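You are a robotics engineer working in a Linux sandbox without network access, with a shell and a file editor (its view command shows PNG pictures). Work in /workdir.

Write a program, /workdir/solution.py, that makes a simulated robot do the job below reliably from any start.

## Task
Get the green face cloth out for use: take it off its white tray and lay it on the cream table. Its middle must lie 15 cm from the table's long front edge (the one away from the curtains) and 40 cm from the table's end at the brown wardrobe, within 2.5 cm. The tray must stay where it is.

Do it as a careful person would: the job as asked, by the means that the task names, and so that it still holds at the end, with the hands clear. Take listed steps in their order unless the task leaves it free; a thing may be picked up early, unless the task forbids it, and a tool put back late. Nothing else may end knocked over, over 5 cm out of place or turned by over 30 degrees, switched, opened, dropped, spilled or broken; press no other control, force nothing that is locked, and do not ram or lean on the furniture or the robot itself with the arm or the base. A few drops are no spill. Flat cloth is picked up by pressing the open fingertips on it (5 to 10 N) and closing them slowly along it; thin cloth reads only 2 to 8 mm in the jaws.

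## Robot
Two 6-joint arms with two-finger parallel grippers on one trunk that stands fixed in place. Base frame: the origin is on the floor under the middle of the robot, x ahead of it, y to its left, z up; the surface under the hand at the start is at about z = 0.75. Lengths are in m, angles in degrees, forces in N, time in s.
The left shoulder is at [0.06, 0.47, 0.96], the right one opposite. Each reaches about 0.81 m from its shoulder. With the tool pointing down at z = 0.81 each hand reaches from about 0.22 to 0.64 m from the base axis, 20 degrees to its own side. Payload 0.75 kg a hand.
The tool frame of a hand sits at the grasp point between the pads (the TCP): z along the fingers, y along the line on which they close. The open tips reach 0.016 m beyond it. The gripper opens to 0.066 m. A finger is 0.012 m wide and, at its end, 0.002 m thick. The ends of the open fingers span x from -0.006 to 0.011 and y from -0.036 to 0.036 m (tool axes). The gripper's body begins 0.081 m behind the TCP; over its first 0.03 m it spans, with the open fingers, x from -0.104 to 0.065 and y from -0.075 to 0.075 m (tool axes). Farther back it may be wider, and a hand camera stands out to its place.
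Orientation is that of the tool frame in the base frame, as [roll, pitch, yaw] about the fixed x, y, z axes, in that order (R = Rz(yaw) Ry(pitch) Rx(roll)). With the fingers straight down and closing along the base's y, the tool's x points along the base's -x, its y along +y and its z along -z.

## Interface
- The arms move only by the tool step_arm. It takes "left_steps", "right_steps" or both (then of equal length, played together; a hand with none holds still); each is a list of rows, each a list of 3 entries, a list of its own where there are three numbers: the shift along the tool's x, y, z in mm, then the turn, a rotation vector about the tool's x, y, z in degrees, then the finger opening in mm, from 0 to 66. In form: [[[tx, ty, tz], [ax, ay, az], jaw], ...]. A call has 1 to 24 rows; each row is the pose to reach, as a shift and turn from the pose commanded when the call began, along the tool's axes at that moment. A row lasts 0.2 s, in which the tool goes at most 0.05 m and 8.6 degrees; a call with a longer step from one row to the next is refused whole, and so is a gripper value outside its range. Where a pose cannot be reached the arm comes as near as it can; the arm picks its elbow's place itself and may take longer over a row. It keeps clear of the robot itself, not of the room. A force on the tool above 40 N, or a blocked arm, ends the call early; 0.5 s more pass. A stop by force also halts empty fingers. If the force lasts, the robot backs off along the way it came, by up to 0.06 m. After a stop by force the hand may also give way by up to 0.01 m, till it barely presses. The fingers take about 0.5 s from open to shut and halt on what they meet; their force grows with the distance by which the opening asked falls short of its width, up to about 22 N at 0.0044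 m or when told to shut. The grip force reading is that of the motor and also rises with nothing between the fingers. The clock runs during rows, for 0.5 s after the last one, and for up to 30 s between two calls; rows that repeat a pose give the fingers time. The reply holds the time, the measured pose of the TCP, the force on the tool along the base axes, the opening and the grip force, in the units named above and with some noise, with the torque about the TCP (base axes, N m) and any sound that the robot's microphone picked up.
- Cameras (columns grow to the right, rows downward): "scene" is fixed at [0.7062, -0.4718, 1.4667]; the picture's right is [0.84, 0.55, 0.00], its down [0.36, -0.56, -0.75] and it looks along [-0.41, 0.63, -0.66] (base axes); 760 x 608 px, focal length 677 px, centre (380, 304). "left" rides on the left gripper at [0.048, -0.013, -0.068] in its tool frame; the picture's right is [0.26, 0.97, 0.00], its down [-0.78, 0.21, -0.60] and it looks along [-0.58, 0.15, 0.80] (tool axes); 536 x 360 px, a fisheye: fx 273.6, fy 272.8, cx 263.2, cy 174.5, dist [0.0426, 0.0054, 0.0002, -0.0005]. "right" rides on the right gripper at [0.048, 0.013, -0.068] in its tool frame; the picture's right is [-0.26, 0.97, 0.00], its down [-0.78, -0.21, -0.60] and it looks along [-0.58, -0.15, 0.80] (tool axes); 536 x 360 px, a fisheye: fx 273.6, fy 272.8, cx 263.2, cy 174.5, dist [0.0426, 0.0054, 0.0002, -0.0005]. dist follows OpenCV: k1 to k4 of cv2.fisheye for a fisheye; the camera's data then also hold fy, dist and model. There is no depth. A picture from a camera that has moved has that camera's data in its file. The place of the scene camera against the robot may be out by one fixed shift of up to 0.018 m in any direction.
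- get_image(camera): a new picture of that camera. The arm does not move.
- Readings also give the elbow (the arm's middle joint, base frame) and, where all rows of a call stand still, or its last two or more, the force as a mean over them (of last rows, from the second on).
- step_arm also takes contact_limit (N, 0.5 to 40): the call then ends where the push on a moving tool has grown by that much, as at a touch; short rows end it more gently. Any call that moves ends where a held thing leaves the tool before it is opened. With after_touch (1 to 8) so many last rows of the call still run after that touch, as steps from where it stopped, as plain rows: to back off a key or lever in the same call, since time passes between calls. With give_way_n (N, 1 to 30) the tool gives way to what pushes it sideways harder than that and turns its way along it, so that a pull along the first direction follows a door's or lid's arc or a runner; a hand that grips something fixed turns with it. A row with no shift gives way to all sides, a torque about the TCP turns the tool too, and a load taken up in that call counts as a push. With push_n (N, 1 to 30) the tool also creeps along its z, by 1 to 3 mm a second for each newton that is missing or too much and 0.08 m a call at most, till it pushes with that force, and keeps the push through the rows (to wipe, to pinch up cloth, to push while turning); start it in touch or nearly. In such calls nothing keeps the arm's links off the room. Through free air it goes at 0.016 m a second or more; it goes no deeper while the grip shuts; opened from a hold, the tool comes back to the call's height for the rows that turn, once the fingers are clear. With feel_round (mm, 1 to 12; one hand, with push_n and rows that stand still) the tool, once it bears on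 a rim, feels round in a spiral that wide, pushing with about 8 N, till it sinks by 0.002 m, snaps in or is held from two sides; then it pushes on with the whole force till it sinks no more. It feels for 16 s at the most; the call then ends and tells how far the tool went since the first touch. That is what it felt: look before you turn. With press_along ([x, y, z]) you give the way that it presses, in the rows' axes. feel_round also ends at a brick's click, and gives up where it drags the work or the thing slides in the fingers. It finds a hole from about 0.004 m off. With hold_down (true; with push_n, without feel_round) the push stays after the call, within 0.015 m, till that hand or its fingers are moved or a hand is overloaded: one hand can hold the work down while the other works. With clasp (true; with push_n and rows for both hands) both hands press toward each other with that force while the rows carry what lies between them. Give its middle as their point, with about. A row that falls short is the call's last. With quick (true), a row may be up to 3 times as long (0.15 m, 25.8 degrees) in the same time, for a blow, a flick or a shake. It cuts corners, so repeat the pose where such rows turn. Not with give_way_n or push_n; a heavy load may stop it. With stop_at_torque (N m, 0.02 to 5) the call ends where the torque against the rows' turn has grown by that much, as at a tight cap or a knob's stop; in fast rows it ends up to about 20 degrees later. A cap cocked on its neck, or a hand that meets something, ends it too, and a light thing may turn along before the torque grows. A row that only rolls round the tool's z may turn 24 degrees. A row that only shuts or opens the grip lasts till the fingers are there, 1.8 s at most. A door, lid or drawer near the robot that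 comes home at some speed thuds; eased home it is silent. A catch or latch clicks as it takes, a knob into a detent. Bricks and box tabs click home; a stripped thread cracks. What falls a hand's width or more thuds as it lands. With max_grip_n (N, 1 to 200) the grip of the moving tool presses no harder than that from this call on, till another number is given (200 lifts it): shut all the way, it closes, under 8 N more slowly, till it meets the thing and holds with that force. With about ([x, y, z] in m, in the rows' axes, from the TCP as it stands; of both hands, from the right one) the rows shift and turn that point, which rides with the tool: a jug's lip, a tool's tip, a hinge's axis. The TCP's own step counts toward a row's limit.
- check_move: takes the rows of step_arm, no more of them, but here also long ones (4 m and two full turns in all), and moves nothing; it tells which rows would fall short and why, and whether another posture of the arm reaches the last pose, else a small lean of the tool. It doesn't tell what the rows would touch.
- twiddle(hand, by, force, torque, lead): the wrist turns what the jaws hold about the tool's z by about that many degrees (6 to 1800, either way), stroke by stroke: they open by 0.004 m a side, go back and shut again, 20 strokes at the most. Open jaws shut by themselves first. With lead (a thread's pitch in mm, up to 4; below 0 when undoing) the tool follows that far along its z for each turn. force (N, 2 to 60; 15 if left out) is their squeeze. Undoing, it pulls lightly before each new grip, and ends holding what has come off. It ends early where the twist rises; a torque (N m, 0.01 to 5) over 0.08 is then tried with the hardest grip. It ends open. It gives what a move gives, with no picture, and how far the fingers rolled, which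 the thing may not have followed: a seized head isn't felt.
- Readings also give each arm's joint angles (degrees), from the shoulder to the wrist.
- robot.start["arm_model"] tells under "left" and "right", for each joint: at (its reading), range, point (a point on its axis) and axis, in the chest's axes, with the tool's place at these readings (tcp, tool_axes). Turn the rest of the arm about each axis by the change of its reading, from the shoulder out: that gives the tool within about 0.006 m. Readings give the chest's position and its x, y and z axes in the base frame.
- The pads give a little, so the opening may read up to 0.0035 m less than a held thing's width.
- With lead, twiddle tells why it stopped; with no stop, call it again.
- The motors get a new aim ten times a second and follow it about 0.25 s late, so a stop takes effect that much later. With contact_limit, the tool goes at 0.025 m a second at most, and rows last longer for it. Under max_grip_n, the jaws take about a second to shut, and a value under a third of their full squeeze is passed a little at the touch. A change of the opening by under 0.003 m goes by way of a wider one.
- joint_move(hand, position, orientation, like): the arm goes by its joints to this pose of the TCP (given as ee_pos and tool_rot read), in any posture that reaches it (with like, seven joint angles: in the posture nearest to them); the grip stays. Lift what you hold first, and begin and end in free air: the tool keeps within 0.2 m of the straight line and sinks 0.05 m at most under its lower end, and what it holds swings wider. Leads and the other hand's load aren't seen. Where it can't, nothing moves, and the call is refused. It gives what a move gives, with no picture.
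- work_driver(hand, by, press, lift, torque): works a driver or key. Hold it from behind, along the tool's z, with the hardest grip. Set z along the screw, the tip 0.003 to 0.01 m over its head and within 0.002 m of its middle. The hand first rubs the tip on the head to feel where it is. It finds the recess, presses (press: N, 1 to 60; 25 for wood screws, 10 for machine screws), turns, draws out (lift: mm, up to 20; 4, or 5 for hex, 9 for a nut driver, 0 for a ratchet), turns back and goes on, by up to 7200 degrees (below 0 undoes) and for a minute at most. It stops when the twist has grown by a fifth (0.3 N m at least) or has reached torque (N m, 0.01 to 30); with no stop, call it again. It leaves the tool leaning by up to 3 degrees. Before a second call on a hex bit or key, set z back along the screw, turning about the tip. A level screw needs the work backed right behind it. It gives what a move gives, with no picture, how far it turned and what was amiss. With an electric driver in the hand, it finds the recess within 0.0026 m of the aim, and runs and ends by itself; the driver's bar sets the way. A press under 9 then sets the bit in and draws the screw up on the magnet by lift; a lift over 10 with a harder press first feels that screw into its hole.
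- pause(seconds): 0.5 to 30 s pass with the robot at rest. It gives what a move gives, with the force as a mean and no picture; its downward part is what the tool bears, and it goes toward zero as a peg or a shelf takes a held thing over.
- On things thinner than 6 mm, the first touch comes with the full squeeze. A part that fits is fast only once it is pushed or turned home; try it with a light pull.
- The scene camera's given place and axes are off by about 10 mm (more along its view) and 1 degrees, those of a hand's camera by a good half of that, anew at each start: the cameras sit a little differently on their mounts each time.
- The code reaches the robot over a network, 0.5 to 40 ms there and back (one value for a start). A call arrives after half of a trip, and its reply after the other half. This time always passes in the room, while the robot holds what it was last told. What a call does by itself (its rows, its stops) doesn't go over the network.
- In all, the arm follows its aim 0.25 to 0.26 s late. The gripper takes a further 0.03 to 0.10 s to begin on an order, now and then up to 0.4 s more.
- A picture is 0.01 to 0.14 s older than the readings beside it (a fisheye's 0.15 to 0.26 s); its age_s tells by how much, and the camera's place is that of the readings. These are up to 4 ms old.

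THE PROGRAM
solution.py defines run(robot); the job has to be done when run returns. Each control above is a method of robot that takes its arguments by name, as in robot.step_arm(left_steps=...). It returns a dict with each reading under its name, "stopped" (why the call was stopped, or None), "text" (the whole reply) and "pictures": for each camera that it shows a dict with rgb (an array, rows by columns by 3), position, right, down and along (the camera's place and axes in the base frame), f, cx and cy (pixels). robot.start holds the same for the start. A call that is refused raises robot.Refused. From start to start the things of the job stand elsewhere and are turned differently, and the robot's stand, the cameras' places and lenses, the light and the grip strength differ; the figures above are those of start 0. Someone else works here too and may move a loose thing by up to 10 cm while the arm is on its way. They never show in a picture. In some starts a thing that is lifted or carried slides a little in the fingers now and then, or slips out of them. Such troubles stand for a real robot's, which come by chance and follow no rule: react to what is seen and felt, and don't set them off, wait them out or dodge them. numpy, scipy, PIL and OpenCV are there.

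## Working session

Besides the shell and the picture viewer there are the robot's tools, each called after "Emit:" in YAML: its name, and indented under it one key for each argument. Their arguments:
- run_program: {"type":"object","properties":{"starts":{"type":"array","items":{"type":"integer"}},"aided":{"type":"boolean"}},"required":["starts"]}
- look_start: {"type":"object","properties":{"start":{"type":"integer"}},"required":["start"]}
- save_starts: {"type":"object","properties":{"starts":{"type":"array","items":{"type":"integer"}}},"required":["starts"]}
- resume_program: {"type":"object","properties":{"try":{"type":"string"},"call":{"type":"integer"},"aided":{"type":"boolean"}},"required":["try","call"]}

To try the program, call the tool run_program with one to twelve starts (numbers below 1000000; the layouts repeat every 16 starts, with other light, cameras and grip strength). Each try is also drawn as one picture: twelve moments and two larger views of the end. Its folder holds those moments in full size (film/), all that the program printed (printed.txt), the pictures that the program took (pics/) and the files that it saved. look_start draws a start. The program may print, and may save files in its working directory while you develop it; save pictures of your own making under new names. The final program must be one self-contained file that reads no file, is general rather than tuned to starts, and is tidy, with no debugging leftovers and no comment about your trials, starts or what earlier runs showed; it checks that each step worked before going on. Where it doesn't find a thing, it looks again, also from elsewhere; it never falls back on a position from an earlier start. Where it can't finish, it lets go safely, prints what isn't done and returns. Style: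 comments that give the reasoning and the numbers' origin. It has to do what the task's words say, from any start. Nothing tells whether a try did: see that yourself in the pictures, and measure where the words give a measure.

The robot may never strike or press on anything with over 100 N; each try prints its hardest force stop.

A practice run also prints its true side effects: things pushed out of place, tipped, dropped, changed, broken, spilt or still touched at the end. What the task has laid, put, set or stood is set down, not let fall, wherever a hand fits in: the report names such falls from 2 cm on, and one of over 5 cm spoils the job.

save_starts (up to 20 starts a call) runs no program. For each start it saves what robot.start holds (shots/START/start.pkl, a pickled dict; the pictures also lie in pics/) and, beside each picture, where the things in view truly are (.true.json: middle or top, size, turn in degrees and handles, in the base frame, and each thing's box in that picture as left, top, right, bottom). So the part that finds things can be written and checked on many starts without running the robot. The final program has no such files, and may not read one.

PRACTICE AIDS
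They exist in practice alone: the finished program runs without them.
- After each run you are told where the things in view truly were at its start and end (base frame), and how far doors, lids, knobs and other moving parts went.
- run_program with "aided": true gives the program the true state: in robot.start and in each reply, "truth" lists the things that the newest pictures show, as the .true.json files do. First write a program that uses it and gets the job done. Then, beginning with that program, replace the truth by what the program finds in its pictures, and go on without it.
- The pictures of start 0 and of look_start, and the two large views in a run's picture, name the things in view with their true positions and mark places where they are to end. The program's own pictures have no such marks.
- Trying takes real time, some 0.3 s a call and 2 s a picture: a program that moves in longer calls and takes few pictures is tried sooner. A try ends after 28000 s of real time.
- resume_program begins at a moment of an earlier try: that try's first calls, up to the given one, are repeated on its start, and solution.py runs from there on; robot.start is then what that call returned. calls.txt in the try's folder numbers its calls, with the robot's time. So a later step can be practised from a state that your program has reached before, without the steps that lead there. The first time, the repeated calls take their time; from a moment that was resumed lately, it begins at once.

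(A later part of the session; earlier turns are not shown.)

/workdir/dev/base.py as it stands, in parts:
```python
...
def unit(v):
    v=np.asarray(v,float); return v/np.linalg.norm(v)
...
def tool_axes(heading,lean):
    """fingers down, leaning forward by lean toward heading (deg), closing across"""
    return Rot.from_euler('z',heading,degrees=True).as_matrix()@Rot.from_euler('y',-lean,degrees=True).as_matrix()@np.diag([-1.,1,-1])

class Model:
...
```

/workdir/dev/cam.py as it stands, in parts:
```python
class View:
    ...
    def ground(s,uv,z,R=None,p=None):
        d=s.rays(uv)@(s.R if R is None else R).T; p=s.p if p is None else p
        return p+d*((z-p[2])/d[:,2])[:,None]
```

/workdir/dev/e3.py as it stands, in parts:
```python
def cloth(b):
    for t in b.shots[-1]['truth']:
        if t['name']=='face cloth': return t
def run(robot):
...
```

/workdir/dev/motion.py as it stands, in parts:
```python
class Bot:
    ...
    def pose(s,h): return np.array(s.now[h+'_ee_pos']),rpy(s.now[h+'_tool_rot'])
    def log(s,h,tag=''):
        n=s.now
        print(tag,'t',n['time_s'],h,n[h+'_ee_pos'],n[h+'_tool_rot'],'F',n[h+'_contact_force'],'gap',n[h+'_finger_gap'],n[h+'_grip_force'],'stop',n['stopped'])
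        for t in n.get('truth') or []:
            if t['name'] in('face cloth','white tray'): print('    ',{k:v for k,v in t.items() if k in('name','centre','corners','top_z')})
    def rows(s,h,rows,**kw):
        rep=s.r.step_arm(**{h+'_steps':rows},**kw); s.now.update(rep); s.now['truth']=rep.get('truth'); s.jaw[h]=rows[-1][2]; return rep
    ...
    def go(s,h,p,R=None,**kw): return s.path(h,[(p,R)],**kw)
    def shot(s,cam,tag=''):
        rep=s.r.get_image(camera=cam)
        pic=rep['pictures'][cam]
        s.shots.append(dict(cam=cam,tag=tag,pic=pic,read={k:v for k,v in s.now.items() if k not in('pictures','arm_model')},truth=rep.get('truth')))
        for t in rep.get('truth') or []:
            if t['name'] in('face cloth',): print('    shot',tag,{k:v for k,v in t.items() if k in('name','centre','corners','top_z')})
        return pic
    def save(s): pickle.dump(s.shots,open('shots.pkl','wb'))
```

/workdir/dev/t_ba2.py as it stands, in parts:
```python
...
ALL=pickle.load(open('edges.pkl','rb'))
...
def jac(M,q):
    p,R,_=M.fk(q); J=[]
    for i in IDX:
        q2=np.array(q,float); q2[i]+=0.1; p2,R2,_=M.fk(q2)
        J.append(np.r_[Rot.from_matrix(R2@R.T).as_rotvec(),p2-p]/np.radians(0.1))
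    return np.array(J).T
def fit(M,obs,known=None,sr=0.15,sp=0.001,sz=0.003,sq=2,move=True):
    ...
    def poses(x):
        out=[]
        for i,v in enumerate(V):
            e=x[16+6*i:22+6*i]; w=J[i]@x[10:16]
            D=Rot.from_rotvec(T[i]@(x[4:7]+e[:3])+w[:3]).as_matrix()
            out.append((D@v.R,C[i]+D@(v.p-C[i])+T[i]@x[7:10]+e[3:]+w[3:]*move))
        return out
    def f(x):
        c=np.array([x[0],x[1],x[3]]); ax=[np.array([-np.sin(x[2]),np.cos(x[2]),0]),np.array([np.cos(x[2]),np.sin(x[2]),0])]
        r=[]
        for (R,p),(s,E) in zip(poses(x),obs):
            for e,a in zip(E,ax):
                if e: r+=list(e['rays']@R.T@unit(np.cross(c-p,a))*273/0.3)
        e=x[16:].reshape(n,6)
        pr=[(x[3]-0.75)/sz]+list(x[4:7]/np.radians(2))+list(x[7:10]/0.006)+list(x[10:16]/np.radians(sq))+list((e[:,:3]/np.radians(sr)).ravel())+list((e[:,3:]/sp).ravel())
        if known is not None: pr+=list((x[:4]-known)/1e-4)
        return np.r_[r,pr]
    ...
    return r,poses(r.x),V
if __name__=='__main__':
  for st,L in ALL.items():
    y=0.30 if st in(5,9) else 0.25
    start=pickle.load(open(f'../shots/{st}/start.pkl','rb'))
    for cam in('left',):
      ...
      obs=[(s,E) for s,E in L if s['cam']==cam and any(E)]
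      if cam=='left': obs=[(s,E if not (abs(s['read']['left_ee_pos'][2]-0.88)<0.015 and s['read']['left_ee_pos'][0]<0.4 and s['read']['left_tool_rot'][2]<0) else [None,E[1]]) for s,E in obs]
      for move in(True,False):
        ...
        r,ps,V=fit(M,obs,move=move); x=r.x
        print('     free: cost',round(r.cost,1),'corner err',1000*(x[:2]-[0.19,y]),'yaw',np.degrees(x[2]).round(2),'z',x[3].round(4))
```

```bash
cd /workdir/dev; cat > t_ba3.py <<'EOF'
exec(open('t_ba2.py').read().split("if __name__")[0].replace("pr=[(x[3]-0.75)/sz]","pr=list((np.mean(J,0)@x[10:16])[3:]/ST)+[(x[3]-0.75)/sz]").replace("x[4:7]/np.radians(2)","x[4:7]/np.radians(SM)").replace("x[7:10]/0.006","x[7:10]/SP"))
def data(st,cam):
    obs=[(s,E) for s,E in ALL[st] if s['cam']==cam and any(E)]
    if cam=='left': obs=[(s,E if not (abs(s['read']['left_ee_pos'][2]-0.88)<0.015 and s['read']['left_ee_pos'][0]<0.4 and s['read']['left_tool_rot'][2]<0) else [None,E[1]]) for s,E in obs]
    return Model(pickle.load(open(f'../shots/{st}/start.pkl','rb')),cam),obs
if __name__=='__main__':
  ST,SM,SP=0.004,0.6,0.004
  for cam in('left','right'):
    for st in ALL:
        y=0.30 if st in(5,9) else 0.25
        M,obs=data(st,cam)
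        r,ps,V=fit(M,obs,sq=3); x=r.x; sd=np.sqrt(np.diag(np.linalg.inv(r.jac.T@r.jac)))
        print(st,cam,'cost',round(r.cost,1),'corner err',1000*(x[:2]-[0.19,y]),'sd',1000*sd[:2],'yaw',np.degrees(x[2]).round(2),'z',x[3].round(4),'rot',np.degrees(x[4:7]),'pos',1000*x[7:10],'dq',np.degrees(x[10:16]),'tcp',1000*r.tcp[:,3:].mean(0))
        if cam=='left':
          for (s,E),(R,p),v in zip(obs,ps,V):
            if s['tag']=='end':
                g=v.rgb.astype(float); m=(g[...,1]>1.6*g[...,0]+5)&(g[...,1]>1.1*g[...,2])
                cs,_=cv2.findContours(m.astype(np.uint8),cv2.RETR_EXTERNAL,cv2.CHAIN_APPROX_NONE); c=max(cs,key=cv2.contourArea)[:,0]
                G=v.ground(c,0.758,R,p)[:,:2]; mo=cv2.moments(G.astype(np.float32)*1000); cen=np.array([mo['m10'],mo['m01']])/mo['m00']/1000
                tr=np.array([t for t in s['truth'] if t['name']=='face cloth'][0]['centre'][:2])
                rel=Rot.from_euler('z',-x[2]).apply(np.r_[cen-x[:2],0])[:2]
                print('      cloth abs err',1000*(cen-tr),'rel err',1000*(rel-(tr-[0.19,y])),'area',round(mo['m00']/100))
EOF
python3 t_ba3.py
```

```text
1 left cost 1.4 corner err [ 2.2  -0.38] sd [3.   3.32] yaw -0.19 z 0.7491 rot [-0.04  0.03 -0.05] pos [ 0.25 -1.14 -1.95] dq [ 0.72  0.4  -0.63 -1.72  1.47  1.16] tcp [-1.17  1.79  0.29]
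      cloth abs err [-0.7   2.15] rel err [-1.59  3.04] area 265
      cloth abs err [-5.98 -0.59] rel err [-6.86  0.28] area 301
2 left cost 4.4 corner err [10.5  -2.97] sd [2.94 3.22] yaw 0.13 z 0.7485 rot [0.13 0.35 0.05] pos [ 3.43  2.35 -6.2 ] dq [ 0.08 -0.23 -0.47 -0.17  0.04 -1.17] tcp [ 0.89 -1.24  4.05]
      cloth abs err [ 5.75 -4.34] rel err [-5.66 -1.72] area 299
      cloth abs err [ 5.22 -3.47] rel err [-6.19 -0.84] area 300
3 left cost 4.1 corner err [ 3.45 -3.3 ] sd [2.84 2.91] yaw 0.38 z 0.7492 rot [-0.31  0.08  0.  ] pos [3.23 0.77 0.14] dq [-1.76  0.34 -0.65  4.27  1.72  0.07] tcp [-2.12  2.4   1.03]
      cloth abs err [-0.95 -1.86] rel err [-6.93  0.42] area 299
      cloth abs err [-0.12 -2.65] rel err [-6.11 -0.38] area 300
5 left cost 10.7 corner err [7.34 0.95] sd [2.59 3.13] yaw -0.61 z 0.7514 rot [ 0.52 -0.83  0.05] pos [-1.09  2.3   2.16] dq [ 1.18  0.34 -0.64 -2.84  0.44 -1.09] tcp [ 0.97 -0.76  0.49]
      cloth abs err [-0.82 -2.97] rel err [-3.87 -2.38] area 316
      cloth abs err [-0.64 -5.27] rel err [-3.67 -4.68] area 316
7 left cost 9.2 corner err [8.32 1.65] sd [3.04 3.21] yaw -0.16 z 0.7506 rot [-0.39 -0.42  0.13] pos [ 5.81  8.97 -0.31] dq [ 1.15 -0.52  0.11 -3.02 -1.18 -3.27] tcp [ 2.57 -2.84  3.57]
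      cloth abs err [ 3.69 -4.67] rel err [-3.46 -5.92] area 314
      cloth abs err [ 4.   -4.86] rel err [-3.15 -6.1 ] area 310
9 left cost 1.2 corner err [ 6.46 -1.25] sd [2.54 3.04] yaw 0.06 z 0.749 rot [ 0.04 -0.34 -0.03] pos [-1.55 -0.02 -2.51] dq [-0.27 -0.04 -0.07  0.67  0.48  0.65] tcp [-0.88  1.1   0.79]
      cloth abs err [ 1.31 -1.39] rel err [-5.55 -0.3 ] area 309
      cloth abs err [ 1.59 -2.07] rel err [-5.27 -0.98] area 308
1 right cost 3.0 corner err [-2.59  7.65] sd [11.18  9.39] yaw 1.1 z 0.7493 rot [ 0.64 -0.59 -0.01] pos [-3.73  1.21 -1.49] dq [ 1.06 -0.07 -0.05 -1.88 -0.15 -0.28] tcp [ 0.33 -0.18  0.91]
2 right cost 1.2 corner err [ 4.66 16.99] sd [10.37  8.94] yaw -0.05 z 0.7497 rot [ 0.31 -0.29 -0.02] pos [-2.08  0.85 -0.56] dq [-1.1  -0.02 -0.09  2.04  0.13 -0.59] tcp [-0.08  0.35  0.32]
3 right cost 3.1 corner err [19.23 -2.36] sd [10.23  8.59] yaw -0.9 z 0.7493 rot [ 0.1   0.   -0.03] pos [ 3.57  1.65 -0.48] dq [-2.54 -0.69  0.38  4.79 -0.46 -0.74] tcp [-0.51  0.55  1.63]
5 right cost 5.2 corner err [-15.45   5.7 ] sd [12.5  11.78] yaw 2.2 z 0.7497 rot [ 0.55 -0.04 -0.02] pos [-1.36  0.19 -0.78] dq [ 3.69  1.31 -1.39 -6.6   1.93 -0.41] tcp [ 0.01 -1.6   0.93]
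7 right cost 2.4 corner err [9.4  2.59] sd [10.52  9.23] yaw -0.19 z 0.7505 rot [ 0.31 -0.02  0.11] pos [-2.41 -2.76  0.55] dq [-0.22 -0.54  0.7   0.41 -1.22  2.91] tcp [ 0.81  0.64 -0.76]
9 right cost 1.0 corner err [ 1.37 10.1 ] sd [11.52 10.67] yaw 0.61 z 0.7498 rot [ 0.05  0.15 -0.04] pos [0.76 1.29 0.02] dq [ 1.17 -0.54  0.51 -2.07 -0.96 -1.01] tcp [ 0.45 -0.16  0.6 ]
```

```bash
cd /workdir/dev; sed -i "s/print(tag,'t'/LOG(tag,'t'/; s/print('    ',{k/LOG('    ',{k/; s/print('    shot'/LOG('    shot'/" motion.py; cat >> motion.py <<'EOF'
def LOG(*a):
    with open('log.txt','a') as f: print(*a,file=f)
EOF
cat > e4.py <<'EOF'

def run(robot):
    b=Bot(robot); up=np.array([0,0,1.]); b.jaw={'left':66,'right':66}
    def cloth(tag):
        b.shot('scene',tag)
        t=[t for t in b.shots[-1]['truth'] if t['name']=='face cloth'][0]
        C=np.array(t['corners']); a=max([C[1]-C[0],C[2]-C[1]],key=np.linalg.norm); a[2]=0; a=unit(a); a*=np.sign(-a[1])
        print(tag,t['centre'],round(np.degrees(np.arctan2(a[1],a[0]))),t['top_z'])
        return np.array(t['centre']),a
    def down(h,g,R,jaw):
        b.go(h,g+0.1*up,R,jaw=jaw); b.go(h,g+0.04*up,R,step=0.02); b.go(h,g+0.03*up,R)
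        p,R=b.pose(h); dn=(R.T@[0,0,-1]).tolist()
        b.rows(h,[[[0,0,0],[0,0,0],jaw]]*10,push_n=5,press_along=dn); b.log(h,'press'); return dn
    def pinchdrag(h,lean,off,mv,lift):
        c,a=cloth('before'); g=c+off*a; g[2]=0.76; R=tool_axes(np.degrees(np.arctan2(a[1],a[0])),lean)
        dn=down(h,g,R,56)
        b.rows(h,[[[0,0,0],[0,0,0],float(j)] for j in np.linspace(50,0,10)]+[[[0,0,0],[0,0,0],0]]*2,push_n=5,press_along=dn); b.log(h,'pinch')
        p,_=b.pose(h); cloth(' pinched')
        b.go(h,p+0.03*up,step=0.01); b.go(h,p+lift*up,step=0.01); b.log(h,'lift'); cloth(' lifted')
        m=mv[0]*a+mv[1]*np.cross(up,a); print(' want',(c+m).round(3))
        b.go(h,p+lift*up+m,step=0.006); b.go(h,p+0.006*up+m,step=0.006); b.log(h,'moved'); print(' hand moved',(b.pose(h)[0]-p).round(3))
        b.rows(h,[[[0,0,0],[0,0,0],float(j)] for j in (20,35,50,60)])
        b.go(h,b.pose(h)[0]+0.1*up,step=0.02); cloth(' after')
    def slide(h,lean,off,mv):
        c,a=cloth('before'); g=c+off*a; g[2]=0.76; R=tool_axes(np.degrees(np.arctan2(a[1],a[0])),lean)
        dn=down(h,g,R,60); p,R=b.pose(h)
        m=mv[0]*a+mv[1]*np.cross(up,a); print(' want',(c+m).round(3))
        b.rows(h,[[(R.T@m*1000*k/8).tolist(),[0,0,0],60] for k in range(1,9)],push_n=3,press_along=dn); b.log(h,'slid'); print(' hand moved',(b.pose(h)[0]-p).round(3))
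        b.go(h,b.pose(h)[0]+0.12*up,step=0.02); cloth(' after')
    pinchdrag('left',33,-0.01,(0,0.03),0.015)
    pinchdrag('left',33,-0.01,(-0.03,0),0.015)
    pinchdrag('left',33,-0.01,(0.02,-0.02),0.015)
    slide('left',33,-0.01,(-0.02,-0.02))
    b.save()
EOF
cat base.py motion.py e4.py > ../solution.py
```

```text
(no output)
```

Emit:
resume_program:
  try: "005_start9"
  call: 66
  aided: true

```text
start 9: the program ran to its end; ended at 154 s after 53 calls; force stops 0; side effects: none; picture: runs/006_start9/film.png
truly, at the start (base frame, m): face cloth middle [0.674, 0.193, 0.764]; table front strip top [0.32, -0.366, 0.75], turned -90.0 degrees; white tray middle [0.676, 0.179, 0.758], turned -87.0 degrees; kettle lid middle [0.741, -0.103, 0.925], turned -13.0 degrees; right wardrobe door middle [0.444, 0.54, 1.231], turned to 0.0 degrees (shut 0.0, open 86.0); steel kettle middle [0.766, -0.108, 0.852], turned -13.0 degrees
truly, at the end (base frame, m): face cloth middle [0.332, -0.079, 0.757]; table front strip top [0.32, -0.366, 0.75], turned -90.0 degrees; bottle cap middle [0.615, -0.389, 0.955], turned 162.0 degrees; water bottle middle [0.615, -0.389, 0.854], turned 162.0 degrees; mug middle [0.515, -0.6, 0.797], turned -125.0 degrees; kettle lid middle [0.741, -0.103, 0.925], turned -13.0 degrees; steel kettle middle [0.766, -0.108, 0.852], turned -13.0 degrees; white tray middle [0.675, 0.182, 0.758], turned -89.0 degrees
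truly, parts that move: right wardrobe door turns from 0 (shut) to 86 (open) degrees: 0 at the start, 0 to 0 on the way, 0 at the end; kettle switch turns from 0 (shut) to 14 (open) degrees: 0 at the start, 0 to 0 on the way, 0 at the end
before [0.347, -0.095, 0.757] -60 0.769
 pinched [0.35, -0.097, 0.76] -60 0.784
 lifted [0.347, -0.091, 0.763] -61 0.79
 want [ 0.373 -0.08   0.757]
 hand moved [0.029 0.009 0.022]
 after [0.367, -0.088, 0.757] -67 0.768
before [0.367, -0.088, 0.757] -67 0.768
 pinched [0.371, -0.09, 0.76] -68 0.784
 lifted [0.369, -0.085, 0.763] -69 0.792
 want [ 0.355 -0.06   0.757]
 hand moved [-0.011  0.026  0.014]
 after [0.358, -0.062, 0.757] -70 0.769
before [0.358, -0.062, 0.757] -70 0.769
 pinched [0.361, -0.066, 0.76] -70 0.782
 lifted [0.36, -0.061, 0.763] -71 0.792
 want [ 0.346 -0.088  0.757]
 hand moved [-0.011 -0.03   0.012]
 after [0.356, -0.092, 0.758] -66 0.77
before [0.356, -0.092, 0.758] -66 0.77
 want [ 0.33  -0.082  0.758]
 hand moved [-0.016  0.007 -0.001]
 after [0.332, -0.079, 0.757] -66 0.768
```

View /workdir/runs/006_start9/film.png

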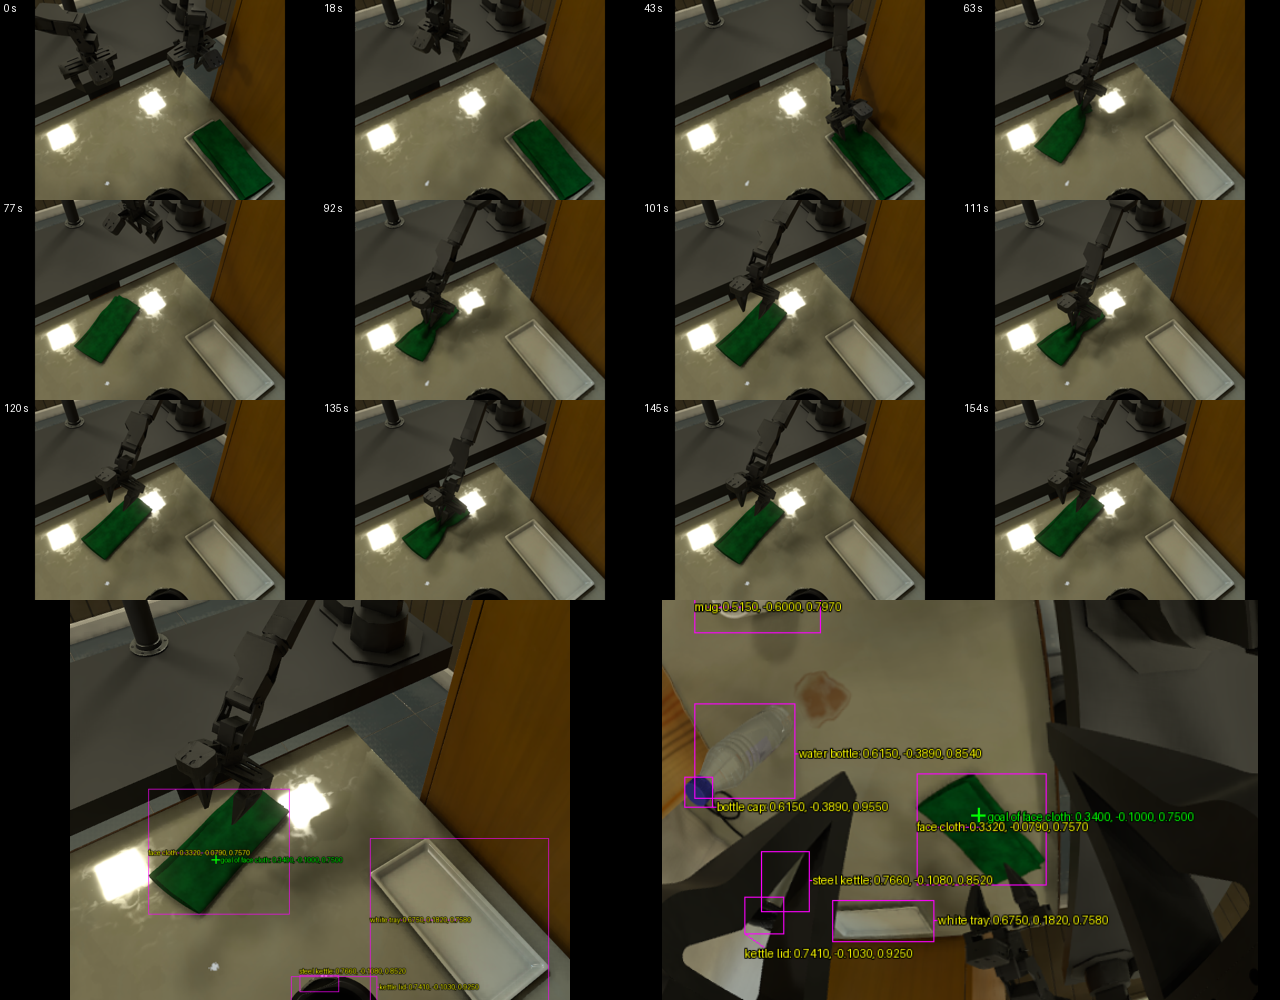

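```bash
cd /workdir/dev; cat > main.py <<'EOF'
"""Take the green face cloth off its tray and lay it at its place on the table.

1. A hand camera surveys the table's corner from several sides. That gives the two edges
   from which the place is measured, and the errors of the arm's own readings.
2. The hand pinches the cloth's near end through all its layers, lifts it clear of the
   tray and lays it out, far end first, so that it lies flat and stays folded.
3. The camera measures where the cloth lies. A small miss is put right by a short drag;
   a cloth that has slipped out is looked for and laid again.

Lengths are in m and angles in degrees, in the base frame; jaw openings are in mm.
A pose is a pair: the TCP's position and the tool's rotation matrix.
"""
from collections import namedtuple
from itertools import product

import cv2
import numpy as np
from scipy.optimize import least_squares
from scipy.spatial.transform import Rotation

# The task's measures.
FROM_FRONT, FROM_END, TOLERANCE = 0.15, 0.40, 0.025
# A miss of half the tolerance is corrected; the other half is left for errors of measuring.
GOOD_ENOUGH = TOLERANCE / 2

TABLE_Z = 0.75      # the surface under the hands, as the robot's description gives it
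EDGE_BAND = 0.005   # the brown band along the front edge, outside the cream top
CLOTH_Z = 0.009     # height of the folded cloth's outline: three layers of about 3 mm
UP = np.array([0.0, 0.0, 1.0])

OPEN = 66           # the gripper's full opening
PINCH_OPEN = 56     # gathers a ridge, yet keeps both tips inside the rims of the 13 cm tray
PRESS = 6           # N, within the 5 to 10 N that the task names for picking up cloth
INSET = 0.035       # pinch this far from the end: clear of the tray's rim, with cloth to spare
# Corners of the gripper's body in tool axes, from the robot's description.
BODY = np.array(list(product((-0.104, 0.065), (-0.075, 0.075), (-0.111, -0.081))))

# Poses as (x, y, z, heading, lean). Parked hands are high and out of each other's way.
PARK = {"left": (0.24, 0.20, 1.08, -60, 0), "right": (0.26, -0.42, 1.10, 70, 0)}
# First looks for the corner: drawn back from the furniture, the camera nearly straight down.
FIRST_LOOKS = [(0.27, 0.15, 1.02, 0, -22), (0.26, 0.18, 1.08, -45, -18),
               (0.28, 0.05, 1.04, 45, -10), (0.24, 0.24, 1.08, 0, -20)]
# Survey poses as (from the front edge, from the end, height, heading, lean). Low views fix
# where the edges are; high ones and different headings tell the joints' errors apart.
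SURVEY = {"left": [(0.11, 0.20, 0.27, 60, -5), (0.11, 0.19, 0.13, 70, -5),
                   (0.09, 0.12, 0.13, 0, -25), (0.08, 0.09, 0.11, -45, -25),
                   (0.11, 0.15, 0.29, -50, -10), (0.09, 0.13, 0.29, -80, -10)],
          "right": [(0.14, 0.52, 0.33, 110, -10), (0.11, 0.42, 0.31, 100, -5),
                    (0.12, 0.42, 0.16, 100, -5), (0.14, 0.47, 0.31, 60, -10)]}


class Stopped(Exception):
    """The robot ended a move early: by force, blocked, or because the cloth left the jaws."""


class GiveUp(Exception):
    """The job cannot be finished."""


# ------------------------------------------------------------------------------ geometry

def unit(vector):
    return np.asarray(vector, float) / np.linalg.norm(vector)


def turned(rotation_vector):
    return Rotation.from_rotvec(rotation_vector).as_matrix()


def toward(heading):
    return np.array([np.cos(np.radians(heading)), np.sin(np.radians(heading)), 0.0])


def heading_of(vector):
    return np.degrees(np.arctan2(vector[1], vector[0]))


def tool(heading, lean):
    """Fingers down, tips swung ahead along the heading by lean, closing level across it."""
    swing = Rotation.from_euler("yz", [-lean, heading], degrees=True).as_matrix()
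    return swing @ np.diag([-1.0, 1.0, -1.0])


def between(start, end, step, turn=6.0):
    """Evenly spaced poses after start, up to end; a row may be 0.05 m and 8.6 degrees."""
    shift = end[0] - start[0]
    swing = Rotation.from_matrix(start[1].T @ end[1]).as_rotvec()
    count = int(np.ceil(max(np.linalg.norm(shift) / step,
                            np.degrees(np.linalg.norm(swing)) / turn, 1)))
    return [(start[0] + shift * k / count, start[1] @ turned(swing * k / count))
            for k in range(1, count + 1)]


class Table:
    """The table's frame: from its corner at the wardrobe, inward and along the front edge."""

    def __init__(self, x, y, yaw, z):
        self.yaw, self.z = np.degrees(yaw), z
        self.inward, self.along = toward(self.yaw), toward(self.yaw - 90)
        self.corner = np.array([x, y, z]) - EDGE_BAND * self.inward

    def point(self, from_front, from_end, height=0.0):
        return self.corner + from_front * self.inward + from_end * self.along + height * UP

    def measure(self, points):
        return (points - self.corner) @ self.inward, (points - self.corner) @ self.along


# ------------------------------------------------------------------------------ the arms

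class Arm:
    """One arm. Its poses are true ones: the readings, less the joint errors surveyed."""

    def __init__(self, robot, hand):
        self.robot, self.hand, self.reading = robot, hand, robot.start
        self.model = robot.start["arm_model"][hand]
        joints = np.array(self.model["point"])
        shoulder, elbow, wrist = joints[1], joints[3], joints[5]
        self.shoulder = shoulder + robot.start["chest position"]
        # 2 cm short of the straight arm, where the joints still move the hand freely.
        self.span = np.linalg.norm(elbow - shoulder) + np.linalg.norm(wrist - elbow) - 0.02
        self.hand_length = np.linalg.norm(self.model["tcp"] - wrist)
        self.joint_errors = np.zeros(6)
        self.jaw = OPEN

    def read(self, name):
        return np.array(self.reading[f"{self.hand}_{name}"])

    def jacobian(self):
        """The tool's turn (rows 0 to 2) and shift (3 to 5) per radian of each joint."""
        model, turn, shift, axes, points = self.model, np.eye(3), np.zeros(3), [], []
        for at, point, axis, angle in zip(model["at"], model["point"], model["axis"],
                                          self.read("joint angles")):
            if any(axis):  # the model lists seven joints, of which this arm lacks one
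                axes.append(turn @ unit(axis))
                points.append(turn @ point + shift)
                step = turned(axes[-1] * np.radians(angle - at))
                turn, shift = step @ turn, step @ (shift - points[-1]) + points[-1]
        tcp = turn @ model["tcp"] + shift
        return np.hstack([axes, np.cross(axes, tcp - np.array(points))]).T

    def read_pose(self):
        angles = self.read("tool_rot")
        return self.read("ee_pos"), Rotation.from_euler("xyz", angles, degrees=True).as_matrix()

    def pose(self):
        error = self.jacobian() @ self.joint_errors
        position, rotation = self.read_pose()
        return position + error[3:], turned(error[:3]) @ rotation

    def wrist(self, pose):
        return pose[0] - self.hand_length * pose[1][:, 2]

    def reaches(self, pose):
        # Nearer than 0.2 m to the shoulder the arm would fold on itself.
        return 0.2 < np.linalg.norm(self.wrist(pose) - self.shoulder) < self.span

    def holds(self):
        # Even thin cloth reads 2 mm in the shut jaws; empty ones read next to nothing.
        return self.jaw == 0 and self.read("finger_gap") > 0.0015

    def play(self, rows, **options):
        self.reading = self.robot.step_arm(**{f"{self.hand}_steps": rows}, **options)
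        self.jaw = rows[-1][2]
        if self.reading["stopped"]:
            raise Stopped(self.reading["stopped"])

    def move(self, *poses, step=0.035, jaw=None):
        """Go in straight lines through the poses.

        The way is reckoned from where the tool is, so each move takes up what the soft
        joints left undone of the one before.
        """
        jaw = self.jaw if jaw is None else jaw
        error = self.jacobian() @ self.joint_errors
        way = [self.read_pose()]
        for position, rotation in poses:
            way += between(way[-1], (position - error[3:], turned(-error[:3]) @ rotation), step)
        for first in range(0, len(way) - 1, 24):  # a call takes 24 rows
            origin, axes = way[first]
            self.play([[(1000 * axes.T @ (position - origin)).tolist(),
                        Rotation.from_matrix(axes.T @ rotation).as_rotvec(degrees=True).tolist(),
                        jaw] for position, rotation in way[first + 1:first + 25]])

    def work_jaws(self, openings, press=None):
        """Stand still through these openings; with press, push straight down meanwhile."""
        options = {}
        if press:  # along the leaning fingers the push would shove the tray sideways
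            options = {"push_n": press, "press_along": (-self.pose()[1].T @ UP).tolist()}
        self.play([[[0, 0, 0], [0, 0, 0], float(jaw)] for jaw in openings], **options)


# ------------------------------------------------------------------------------ pictures

def disc(radius):
    return cv2.getStructuringElement(cv2.MORPH_ELLIPSE, (2 * radius + 1,) * 2)


def grown(mask, radius):
    return cv2.dilate(mask.astype(np.uint8), disc(radius)) > 0


def cleaned(mask, radius):
    return cv2.morphologyEx(mask.astype(np.uint8), cv2.MORPH_OPEN, disc(radius))


class View:
    """A picture with its camera; position and axes are refined by the survey."""

    def __init__(self, picture):
        self.rgb = np.asarray(picture["rgb"], np.float32)
        axes = np.array([picture["right"], picture["down"], picture["along"]]).T
        self.given = np.array(picture["position"]), Rotation.from_matrix(axes).as_matrix()
        self.position, self.axes = self.given
        self.focal = np.array([picture["f"], picture.get("fy", picture["f"])])
        self.centre = np.array([picture["cx"], picture["cy"]])
        # The lens as a table: angle off the axis against distance from the picture's centre.
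        self.angles = np.linspace(0, 1.5, 600)
        if picture.get("model") == "fisheye":
            self.radii = self.angles * np.polyval([*picture["dist"][::-1], 1], self.angles ** 2)
        else:
            self.radii = np.tan(self.angles)
        # Logarithms turn exposure and colour cast into offsets; the 8 quiets dark pixels.
        self.log = np.log(cv2.GaussianBlur(self.rgb, (0, 0), 1.0) + 8)

    def rays(self, pixels):
        """Unit rays through the pixels, in the camera's axes."""
        plane = (pixels - self.centre) / self.focal
        radius = np.linalg.norm(plane, axis=1) + 1e-9
        angle = np.interp(radius, self.radii, self.angles)
        return np.column_stack([plane * (np.sin(angle) / radius)[:, None], np.cos(angle)])

    def on_level(self, pixels, z):
        """Where the rays meet the level z; those that hardly descend end far away."""
        rays = self.rays(pixels) @ self.axes.T
        return self.position + rays * ((z - self.position[2]) / np.minimum(rays[:, 2:], -0.01))

    def sample(self, mask, points, outside=False):
        """The mask's values at the points' places in the picture."""
        local = (points - self.position) @ self.axes
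        off_axis = np.linalg.norm(local[:, :2], axis=1) + 1e-9
        radius = np.interp(np.arctan2(off_axis, local[:, 2]), self.angles, self.radii)
        pixels = local[:, :2] * (radius / off_axis)[:, None] * self.focal + self.centre
        column, row = np.rint(pixels).astype(int).T
        inside = (column >= 0) & (column < mask.shape[1]) & (row >= 0) & (row < mask.shape[0])
        return np.where(inside, mask[row * inside, column * inside], outside)

    def green(self):
        """The largest patch of the cloth's strong green, or None.

        The cloth has over three times as much green as red, the cream top about as much;
        the line is drawn between them, above the pale mirror images in table and kettle.
        """
        red, green, blue = np.moveaxis(self.log, 2, 0)
        mask = cleaned((green - red > 0.6) & (green - blue > 0.1), 2)
        count, labels, stats, _ = cv2.connectedComponentsWithStats(mask)
        if count < 2 or stats[1:, cv2.CC_STAT_AREA].max() < 150:
            return None
        return labels == 1 + stats[1:, cv2.CC_STAT_AREA].argmax()


class HandView(View):
    """A hand camera's picture, with the arm's state and the table's edges in it."""

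    def __init__(self, picture, arm, bare_spot):
        super().__init__(picture)
        self.hand, self.jacobian = arm.hand, arm.jacobian()
        self.lever = self.position - arm.read("ee_pos")
        self.edges = None  # found later, when the fingers' place in the pictures is known
        # Colours are taken against the table top's own: the brighter, not strongly
        # coloured pixels round a spot that is known to be table.
        pixels = np.argwhere(np.ones(self.log.shape[:2], bool)[::4, ::4])[:, ::-1] * 4
        colours = self.log[pixels[:, 1], pixels[:, 0]]
        plain = abs(colours[:, 0] - colours[:, 1]) < 0.33
        near = np.linalg.norm(self.on_level(pixels, TABLE_Z) - bare_spot, axis=1) < 0.25
        colours = colours[plain & near] if (plain & near).sum() > 200 else colours[plain]
        colours = colours[colours[:, 1] > np.percentile(colours[:, 1], 85) - 0.4]
        red, green, blue = np.moveaxis(self.log - np.median(colours, axis=0), 2, 0)
        self.lightness = (red + green + blue) / 3
        self.redness, self.blueness = red - green, blue - (red + green) / 2

    def table_top(self, fingers):
        """The cream top: its hue holds within a tenth, also in shadow, and it has no steps."""
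        slope = np.hypot(*np.gradient(self.lightness))
        mask = cleaned((abs(self.redness) < 0.08) & (abs(self.blueness) < 0.12)
                       & (self.lightness > -1.1) & (slope < 0.07) & ~fingers, 3)
        _, labels, stats, _ = cv2.connectedComponentsWithStats(mask)
        areas = stats[1:, cv2.CC_STAT_AREA]
        return np.isin(labels, 1 + np.flatnonzero(areas > 0.15 * areas.max(initial=0)))

    def outline(self, top, fingers):
        """Points and outward normals of the top's border, set on the steepest fall of light."""
        contours, _ = cv2.findContours(top.astype(np.uint8), cv2.RETR_EXTERNAL,
                                       cv2.CHAIN_APPROX_NONE)
        points = np.vstack([contour[:, 0] for contour in contours])
        hidden = fingers | (self.redness < -0.4)  # by the fingers or the cloth
        hidden[[0, -1]] = hidden[:, [0, -1]] = True
        points = points[~grown(hidden, 4)[points[:, 1], points[:, 0]]]
        if not len(points):
            return points, points
        down, right = np.gradient(cv2.GaussianBlur(top.astype(np.float32), (0, 0), 3))
        normals = -np.stack([right, down], axis=2)[points[:, 1], points[:, 0]]
        normals /= np.linalg.norm(normals, axis=1)[:, None] + 1e-9
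        offsets = np.arange(-2, 6.01, 0.25)
        across = (points[:, None] + offsets[:, None] * normals[:, None]).astype(np.float32)
        # Green and blue fall at every true edge, also toward the brown wardrobe.
        light = cv2.GaussianBlur(self.rgb[..., 1] + self.rgb[..., 2], (0, 0), 0.7)
        profile = cv2.remap(light, across[..., 0], across[..., 1], cv2.INTER_LINEAR)
        fall = profile[:, :-4] - profile[:, 4:]  # over one pixel
        best = fall.argmax(axis=1)
        sharp = ((fall.max(axis=1) > 0.06 * profile[:, 0])  # a shadow's border is softer
                 & (best > 0) & (best < fall.shape[1] - 1))
        return (points + offsets[best + 2, None] * normals)[sharp], normals[sharp]

    def find_edges(self, fingers):
        """The front edge faces the robot (-x), the end at the wardrobe lies to its left (+y)."""
        top = self.table_top(fingers)
        self.edges = [None, None]
        if top.any():
            points, normals = self.outline(top, fingers)
            inside = self.rays(np.argwhere(top)[::40, ::-1])
            self.edges = [self.straight_edge(points, normals, inside, toward(outward))
                          for outward in (180, 90)]

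    def straight_edge(self, points, normals, inside, outward):
        """Two rays on the longest straight border that faces outward, or None.

        The rays of a straight edge lie in one plane through the camera, whatever the lens.
        """
        fewest, pixel, askew = 40, 1 / self.focal[0], np.sin(np.radians(25))
        ground = self.on_level(points, TABLE_Z)
        ahead = self.on_level(points + normals, TABLE_Z) - ground
        aside = self.on_level(points + normals[:, ::-1] * [-1, 1], TABLE_Z) - ground
        rays = self.rays(points)[(ahead @ outward > 0)
                                 & (abs(aside @ outward) < askew * np.linalg.norm(aside, axis=1))
                                 & (np.linalg.norm(ground - self.position, axis=1) < 1.0)]
        if len(rays) < fewest:
            return None
        planes = np.cross(*rays[np.random.default_rng(0).integers(len(rays), size=(2, 600))])
        planes /= np.linalg.norm(planes, axis=1)[:, None] + 1e-12
        runs = np.cross(planes @ self.axes.T, UP)
        sides = planes @ inside.T
        # An edge of the table has all of the top on one side; one of the tray has not.
        bounds = np.minimum((sides > 0.02).mean(axis=1), (sides < -0.02).mean(axis=1)) < 0.03
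        aligned = abs(runs @ outward) < askew * np.linalg.norm(runs, axis=1)
        members = (abs(planes @ rays.T) < pixel) & (bounds & aligned)[:, None]
        members = members[members.sum(axis=1).argmax()]
        for _ in range(3):
            if members.sum() < fewest:
                return None
            middle, run, plane = np.linalg.svd(rays[members], full_matrices=False)[2]
            members = abs(rays @ plane) < pixel
        middle *= np.sign(middle @ rays[members][0])
        spread = np.std(rays[members] @ run)
        return np.array([unit(middle - spread * run), unit(middle + spread * run)])


class Cloth:
    """The cloth's outline on the table's level, as a grid of points that it covers."""

    GRID = 0.003

    def __init__(self, view, mask, z, fingers=None):
        border = view.on_level(np.argwhere(mask)[::5, ::-1], z)
        middle = np.median(border, axis=0)
        steps = np.arange(-0.3, 0.3, self.GRID)  # wider than the cloth even when unfolded
        grid = middle + np.array(list(product(steps, steps, [0.0])))
        self.points = grid[view.sample(mask, grid)]
        self.area = len(self.points) * self.GRID ** 2
        self.middle = self.points.mean(axis=0)
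        self.axis = np.linalg.svd(self.points - self.middle, full_matrices=False)[2][0]
        self.length = np.ptp(self.points @ self.axis)
        hidden = np.zeros_like(mask) if fingers is None else fingers.copy()
        hidden[[0, -1]] = hidden[:, [0, -1]] = True
        rim = grown(mask, 2) & ~mask
        self.whole = (rim & hidden).sum() < 0.04 * rim.sum() and not mask[0].any()

    def section(self, axis, inset):
        """The middle of the cross section that lies inset from the end where axis begins."""
        run = self.points @ axis
        return self.points[abs(run - np.percentile(run, 1) - inset) < 0.012].mean(axis=0)


# ------------------------------------------------------------------------------ the survey

class Survey:
    """Fits the table's place and the arms' errors to the edges in all hand pictures.

    Unknown are the corner, yaw and height of the cream top; for each hand the six joint
    errors and the camera's turn and shift on its mount; and a little play in each view.
    """

    # Expected sizes, after the robot's description: joints that turn the tool by 2 to 6
    # degrees yet shift the TCP by only some millimetres; mounts off by 0.6 degrees and
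    # 6 mm in all. The play stands for what changes with load and direction of travel.
    HAND_SPREAD = np.r_[np.radians([3.0] * 6), np.radians([0.6] * 3), [0.004] * 3]
    VIEW_SPREAD = np.r_[np.radians([0.15] * 3), [0.001] * 3]
    TCP_SPREAD, HEIGHT_SPREAD, PIXEL_SPREAD = 0.004, 0.003, 0.3

    def __init__(self, arms):
        self.arms, self.views = arms, []
        self.table, self.wardrobe = None, None
        self.fitted = np.r_[0.2, 0.3, 0.0, TABLE_Z, np.zeros(24)]  # only where the search begins

    def fingers(self, hand, margin):
        """The open fingers: what is dark in all of a hand's pictures and joins their foot."""
        lightest = np.max([view.lightness for view in self.views if view.hand == hand], axis=0)
        _, labels = cv2.connectedComponents(cleaned(lightest < -0.7, 1))
        return grown(np.isin(labels, labels[-40:]) & (labels > 0), margin)

    def errors(self, values, hand):
        return values[4:16] if hand == "left" else values[16:28]

    def camera(self, view, values, play):
        errors = self.errors(values, view.hand)
        position, axes = view.given
        twist = view.jacobian @ errors[:6]
        return (position + twist[3:] + np.cross(twist[:3], view.lever) + axes @ errors[9:]
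                + play[3:], turned(twist[:3] + axes @ errors[6:9] + play[:3]) @ axes)

    def view_misfit(self, view, values, play):
        position, axes = self.camera(view, values, play)
        corner, yaw = values[[0, 1, 3]], np.degrees(values[2])
        misfit = [play / self.VIEW_SPREAD]
        for rays, run in zip(view.edges, (toward(yaw + 90), toward(yaw))):
            if rays is not None:
                plane = unit(np.cross(corner - position, run))
                misfit.append(rays @ axes.T @ plane * view.focal[0] / self.PIXEL_SPREAD)
        return np.concatenate(misfit)

    def misfit(self, values, views):
        parts = [self.view_misfit(view, values, play)
                 for view, play in zip(views, values[28:].reshape(-1, 6))]
        parts.append([(values[3] - TABLE_Z) / self.HEIGHT_SPREAD])
        for hand in self.arms:
            errors = self.errors(values, hand)
            parts.append(errors / self.HAND_SPREAD)
            shifts = [view.jacobian[3:] @ errors[:6] for view in views if view.hand == hand]
            parts.append(np.mean(shifts or [np.zeros(3)], axis=0) / self.TCP_SPREAD)
        return np.concatenate(parts)

    def solve(self):
        """Fit anew; returns how many views show the edge that was seen less often."""
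        for view in self.views:
            if view.edges is None:
                view.find_edges(self.fingers(view.hand, 6))
        while True:
            views = [view for view in self.views if any(e is not None for e in view.edges)]
            support = min(sum(view.edges[k] is not None for view in views) for k in (0, 1))
            if not support:
                return 0
            values = least_squares(self.misfit, np.r_[self.fitted, np.zeros(6 * len(views))],
                                   args=(views,), x_scale=0.01, method="lm", ftol=1e-4).x
            plays = dict(zip(views, values[28:].reshape(-1, 6)))
            worst, view = max(((np.linalg.norm(self.view_misfit(view, values, plays[view])), view)
                               for view in views), key=lambda pair: pair[0])
            if worst < 4:
                break
            view.edges = [None, None]  # four times the expected misfit: that was no edge
        self.fitted, self.table = values[:28], Table(*values[:4])
        for view in self.views:
            view.position, view.axes = self.camera(view, values, plays.get(view, np.zeros(6)))
        for hand, arm in self.arms.items():
            arm.joint_errors = self.errors(values, hand)[:6]
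        return support

    def find_wardrobe(self):
        """How far behind the table's front edge the wardrobe begins, or None.

        Its brown, cast on the floor from cameras in front of it, begins at its foot.
        """
        feet = []
        for view in self.views:
            brown = cleaned((view.redness > 0.3) & (view.blueness < -0.4), 2)
            from_front, from_end = self.table.measure(
                view.on_level(np.argwhere(brown)[:, ::-1], 0.0))
            from_front = from_front[(from_end < 0) & (from_end > -0.9)]  # one wardrobe's width
            if len(from_front) > 500:
                feet.append(np.percentile(from_front, 0.5))
        self.wardrobe = np.median(sorted(feet)[:3]) if feet else None
        return self.wardrobe

    def room_at_wardrobe(self, points):
        from_front, from_end = self.table.measure(points)
        return np.hypot(np.maximum(self.wardrobe - from_front, 0), np.maximum(from_end, 0)).min()


# ------------------------------------------------------------------------------ the job

Pinch = namedtuple("Pinch", "arm point heading lean")


class Job:
    def __init__(self, robot):
        self.robot = robot
        self.arms = {hand: Arm(robot, hand) for hand in ("left", "right")}
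        self.survey = Survey(self.arms)
        self.bare_spot = np.mean([arm.read("ee_pos") for arm in self.arms.values()], axis=0)
        self.bare_spot[2] = TABLE_Z
        self.survey.views += [HandView(robot.start["pictures"][hand], arm, self.bare_spot)
                              for hand, arm in self.arms.items()]
        self.active, self.surveyed = self.arms["right"], set()
        self.miss = None

    @property
    def table(self):
        return self.survey.table

    @property
    def goal(self):
        return self.table.point(FROM_FRONT, FROM_END, CLOTH_Z)

    # ---- getting about

    def fits(self, arm, pose, spare=0.02):
        """Whether the arm reaches the pose with that much to spare from the wardrobe.

        Seen from above, the links lie on the line from shoulder to wrist; they are about
        8 cm wide.
        """
        links = np.linspace(arm.shoulder, arm.wrist(pose), 40)
        return (arm.reaches(pose)
                and self.survey.room_at_wardrobe(links) > 0.04 + spare
                and self.survey.room_at_wardrobe(pose[0] + BODY @ pose[1].T) > spare)

    def rise(self, arm, height=0.12):
        """Draw the hand up and a little back, where there is always reach and room."""
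        position, rotation = arm.pose()
        climb = TABLE_Z + height - position[2]
        if climb > 0.01:
            back = unit((arm.shoulder - position) * [1, 1, 0])
            arm.move((position + climb * UP + 0.25 * climb * back, rotation), step=0.02)

    def travel(self, arm, pose):
        """Go to a pose in free air, by way of the open table if the wardrobe is in between."""
        way = between(arm.pose(), pose, 0.03)[:-1]
        if self.survey.wardrobe is None or all(self.fits(arm, via, 0.005) for via in way):
            arm.move(pose)
        else:
            arm.move((self.table.point(0.13, 0.17, 0.25), tool(-20, 10)), pose)

    def use(self, arm):
        """Make this the working arm: park the other, and survey with it if it is new."""
        if arm is not self.active:
            *position, heading, lean = PARK[self.active.hand]
            self.rise(self.active, 0.25)
            self.travel(self.active, (np.array(position), tool(heading, lean)))
            self.active = arm
        if arm.hand not in self.surveyed:
            self.surveyed.add(arm.hand)
            self.survey_with(arm)

    # ---- looking

    def picture(self, arm):
        arm.work_jaws([arm.jaw])  # a picture is up to 0.26 s old: let the arm come to rest
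        picture = self.robot.get_image(camera=arm.hand)["pictures"][arm.hand]
        return HandView(picture, arm, self.bare_spot)

    def look_from(self, arm, position, heading, lean):
        self.travel(arm, (np.array(position), tool(heading, lean)))
        self.survey.views.append(self.picture(arm))
        return self.survey.views[-1]

    def survey_with(self, arm):
        if self.table is None:
            for *position, heading, lean in FIRST_LOOKS:
                self.look_from(arm, position, heading, lean)
                if self.survey.solve() and self.survey.find_wardrobe() is not None:
                    break
            else:
                raise GiveUp("the table's corner at the wardrobe was not found")
        for raised in (0.0, 0.03):  # a second round, from higher up, if the first shows too little
            for from_front, from_end, height, heading, lean in SURVEY[arm.hand]:
                position = self.table.point(from_front, from_end, height + raised)
                if self.fits(arm, (position, tool(heading + self.table.yaw, lean))):
                    self.look_from(arm, position, heading + self.table.yaw, lean)
            if self.survey.solve() >= 4:
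                self.survey.find_wardrobe()
                return
        raise GiveUp("the table's edges could not be measured")

    def cloth_in(self, view):
        mask = view.green()
        if mask is None:
            return None
        fingers = self.survey.fingers(view.hand, 3) if isinstance(view, HandView) else None
        z = self.table.z + CLOTH_Z
        if np.linalg.norm(np.median(view.on_level(np.argwhere(mask)[:, ::-1], z), axis=0)) > 1.5:
            return None  # far beyond the arms: not on this table
        return Cloth(view, mask, z, fingers)

    def look_at(self, spot, aside=0):
        """Look down on the spot from where a whole cloth shows between the fingers.

        The camera looks 36 degrees ahead of the fingers; the spot is put near that line.
        """
        arms = sorted(self.arms.values(), key=lambda arm: arm is not self.active)
        for arm, back, turn in product(arms, (0.25, 0.32), (0, -15, 15, -30, 30, -45, 45)):
            heading = heading_of(spot - arm.shoulder) + aside + turn
            position = spot - back * toward(heading) + 0.26 * UP
            lean = np.degrees(np.arctan2(back - 0.25, 0.45))
            if self.fits(arm, (position, tool(heading, lean)), 0.03):
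                self.use(arm)
                self.rise(arm)
                view = self.look_from(arm, position, heading, lean)
                self.survey.solve()
                return self.cloth_in(view)
        return None

    def places_to_look(self, guess):
        """Where the cloth is thought to be, where the scene camera has it, then all over."""
        if guess is not None:
            yield guess
        seen = self.cloth_in(View(self.robot.get_image(camera="scene")["pictures"]["scene"]))
        if seen:
            yield seen.middle
        for from_end, from_front in product((0.15, 0.40, 0.65), (0.45, 0.2)):
            yield self.table.point(from_front, from_end)

    def find_cloth(self, guess):
        for spot in self.places_to_look(guess):
            cloth = self.look_at(spot)
            for aside in (0, -25, 25):  # partly hidden: look at it squarely, then from the sides
                if cloth and not cloth.whole:
                    cloth = self.look_at(cloth.middle, aside) or cloth
            if cloth:
                return cloth
        raise GiveUp("the cloth was not found")

    # ---- pinching

    def pose_over(self, pinch, height, back=0.0, lean=None):
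        position = pinch.point - back * toward(pinch.heading)
        position[2] = self.table.z + height
        return position, tool(pinch.heading, pinch.lean if lean is None else lean)

    def watching_pose(self, pinch, cloth):
        """On the way in, where the camera still has the cloth's near end in its picture."""
        nearest = ((pinch.point - cloth.points) @ toward(pinch.heading)).max()
        return self.pose_over(pinch, 0.14, nearest + 0.05, 25)

    def plan_pinch(self, cloth, inset):
        """The feasible pinch, inset from an end, that is nearest to the ideal one.

        Ideally the jaws close across the cloth's middle line and the fingers lean by 33
        degrees toward its far end, which draws the wrist back within reach and away from
        the wardrobe. Beyond 47 degrees the gripper's body would come down to the table.
        """
        options = []
        for arm, sign, lean, turn, aside, spare in product(
                self.arms.values(), (1, -1), (33, 20, 40, 47), (0, -12, 12, -25, 25, -45, 45),
                (0.0, -0.015, 0.015, -0.03, 0.03), (0.02, 0.008)):
            axis = sign * cloth.axis
            # The right arm would cross the left one's field and needs a survey of its own.
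            cost = (abs(lean - 33) / 10 + abs(turn) / 12 + abs(aside) / 0.012 + 3 * (spare < 0.02)
                    + 2 * (arm is not self.active) + 2 * (arm.hand not in self.surveyed)
                    + 3 * (1 - axis @ unit(cloth.middle - arm.shoulder)))
            options.append((cost, arm, axis, lean, turn, aside, spare))
        for _, arm, axis, lean, turn, aside, spare in sorted(options, key=lambda o: o[0]):
            point = cloth.section(axis, inset) + aside * np.cross(UP, axis)
            if self.table.measure(point)[1] < 0.2:
                # By the wardrobe the cloth's side rides up on the tray's rim. A fingertip
                # there would push the tray, so keep a little toward the open table.
                point = point + 0.007 * self.table.along
            pinch = Pinch(arm, point, heading_of(axis) + turn, lean)
            if (toward(pinch.heading) @ unit(point - arm.shoulder) > -0.2  # the wrist's range
                    and self.fits(arm, self.pose_over(pinch, 0.025), spare)
                    and self.fits(arm, self.watching_pose(pinch, cloth), spare)):
                return pinch
        raise GiveUp("the cloth lies where no hand can pinch it")

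    def still_there(self, cloth, view):
        """Whether green shows where the cloth was measured, as far as the view has it."""
        mask = view.green()
        if mask is None:
            return False
        visible = ~view.sample(self.survey.fingers(view.hand, 6), cloth.points, outside=True)
        return visible.any() and view.sample(mask, cloth.points[visible]).mean() > 0.8

    def close_view(self, arm):
        view = self.picture(arm)
        view.position, view.axes = self.survey.camera(view, self.survey.fitted, np.zeros(6))
        return view

    def take_hold(self, cloth, inset, press):
        """Pinch the cloth; returns the pinch and the cloth as last seen, or None for the pinch."""
        pinch = self.plan_pinch(cloth, inset)
        arm = pinch.arm
        self.use(arm)
        self.rise(arm)
        self.travel(arm, self.watching_pose(pinch, cloth))
        # Someone may have moved the cloth meanwhile: aim by the newest picture.
        seen = self.cloth_in(self.close_view(arm))
        if seen is None or np.linalg.norm(seen.middle - cloth.middle) > 0.03:
            return None, seen or cloth
        if seen.whole:
            cloth, pinch = seen, self.plan_pinch(seen, inset)
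            if pinch.arm is not arm:
                return None, cloth
        arm.move(self.pose_over(pinch, 0.085, 0.015))
        if not self.still_there(cloth, self.close_view(arm)):
            return None, cloth
        # The tips reach 16 mm beyond the TCP: stop just over the cloth and feel the rest.
        arm.move(self.pose_over(pinch, 0.055, 0.004), step=0.01, jaw=PINCH_OPEN)
        arm.work_jaws([PINCH_OPEN] * 14, press)
        pinch = pinch._replace(point=arm.pose()[0])
        arm.work_jaws([*np.linspace(PINCH_OPEN - 5, 0, 11), 0, 0], press)
        return (pinch if arm.holds() else None), cloth

    def let_go(self, arm):
        """Lower what the hand holds to the table, open slowly and draw the hand away."""
        if arm.holds() and arm.pose()[0][2] > self.table.z + 0.045:
            position, rotation = arm.pose()
            heading = heading_of(np.cross(rotation[:, 1], UP))
            # Drawing back on the way down lays the cloth out rather than in a heap.
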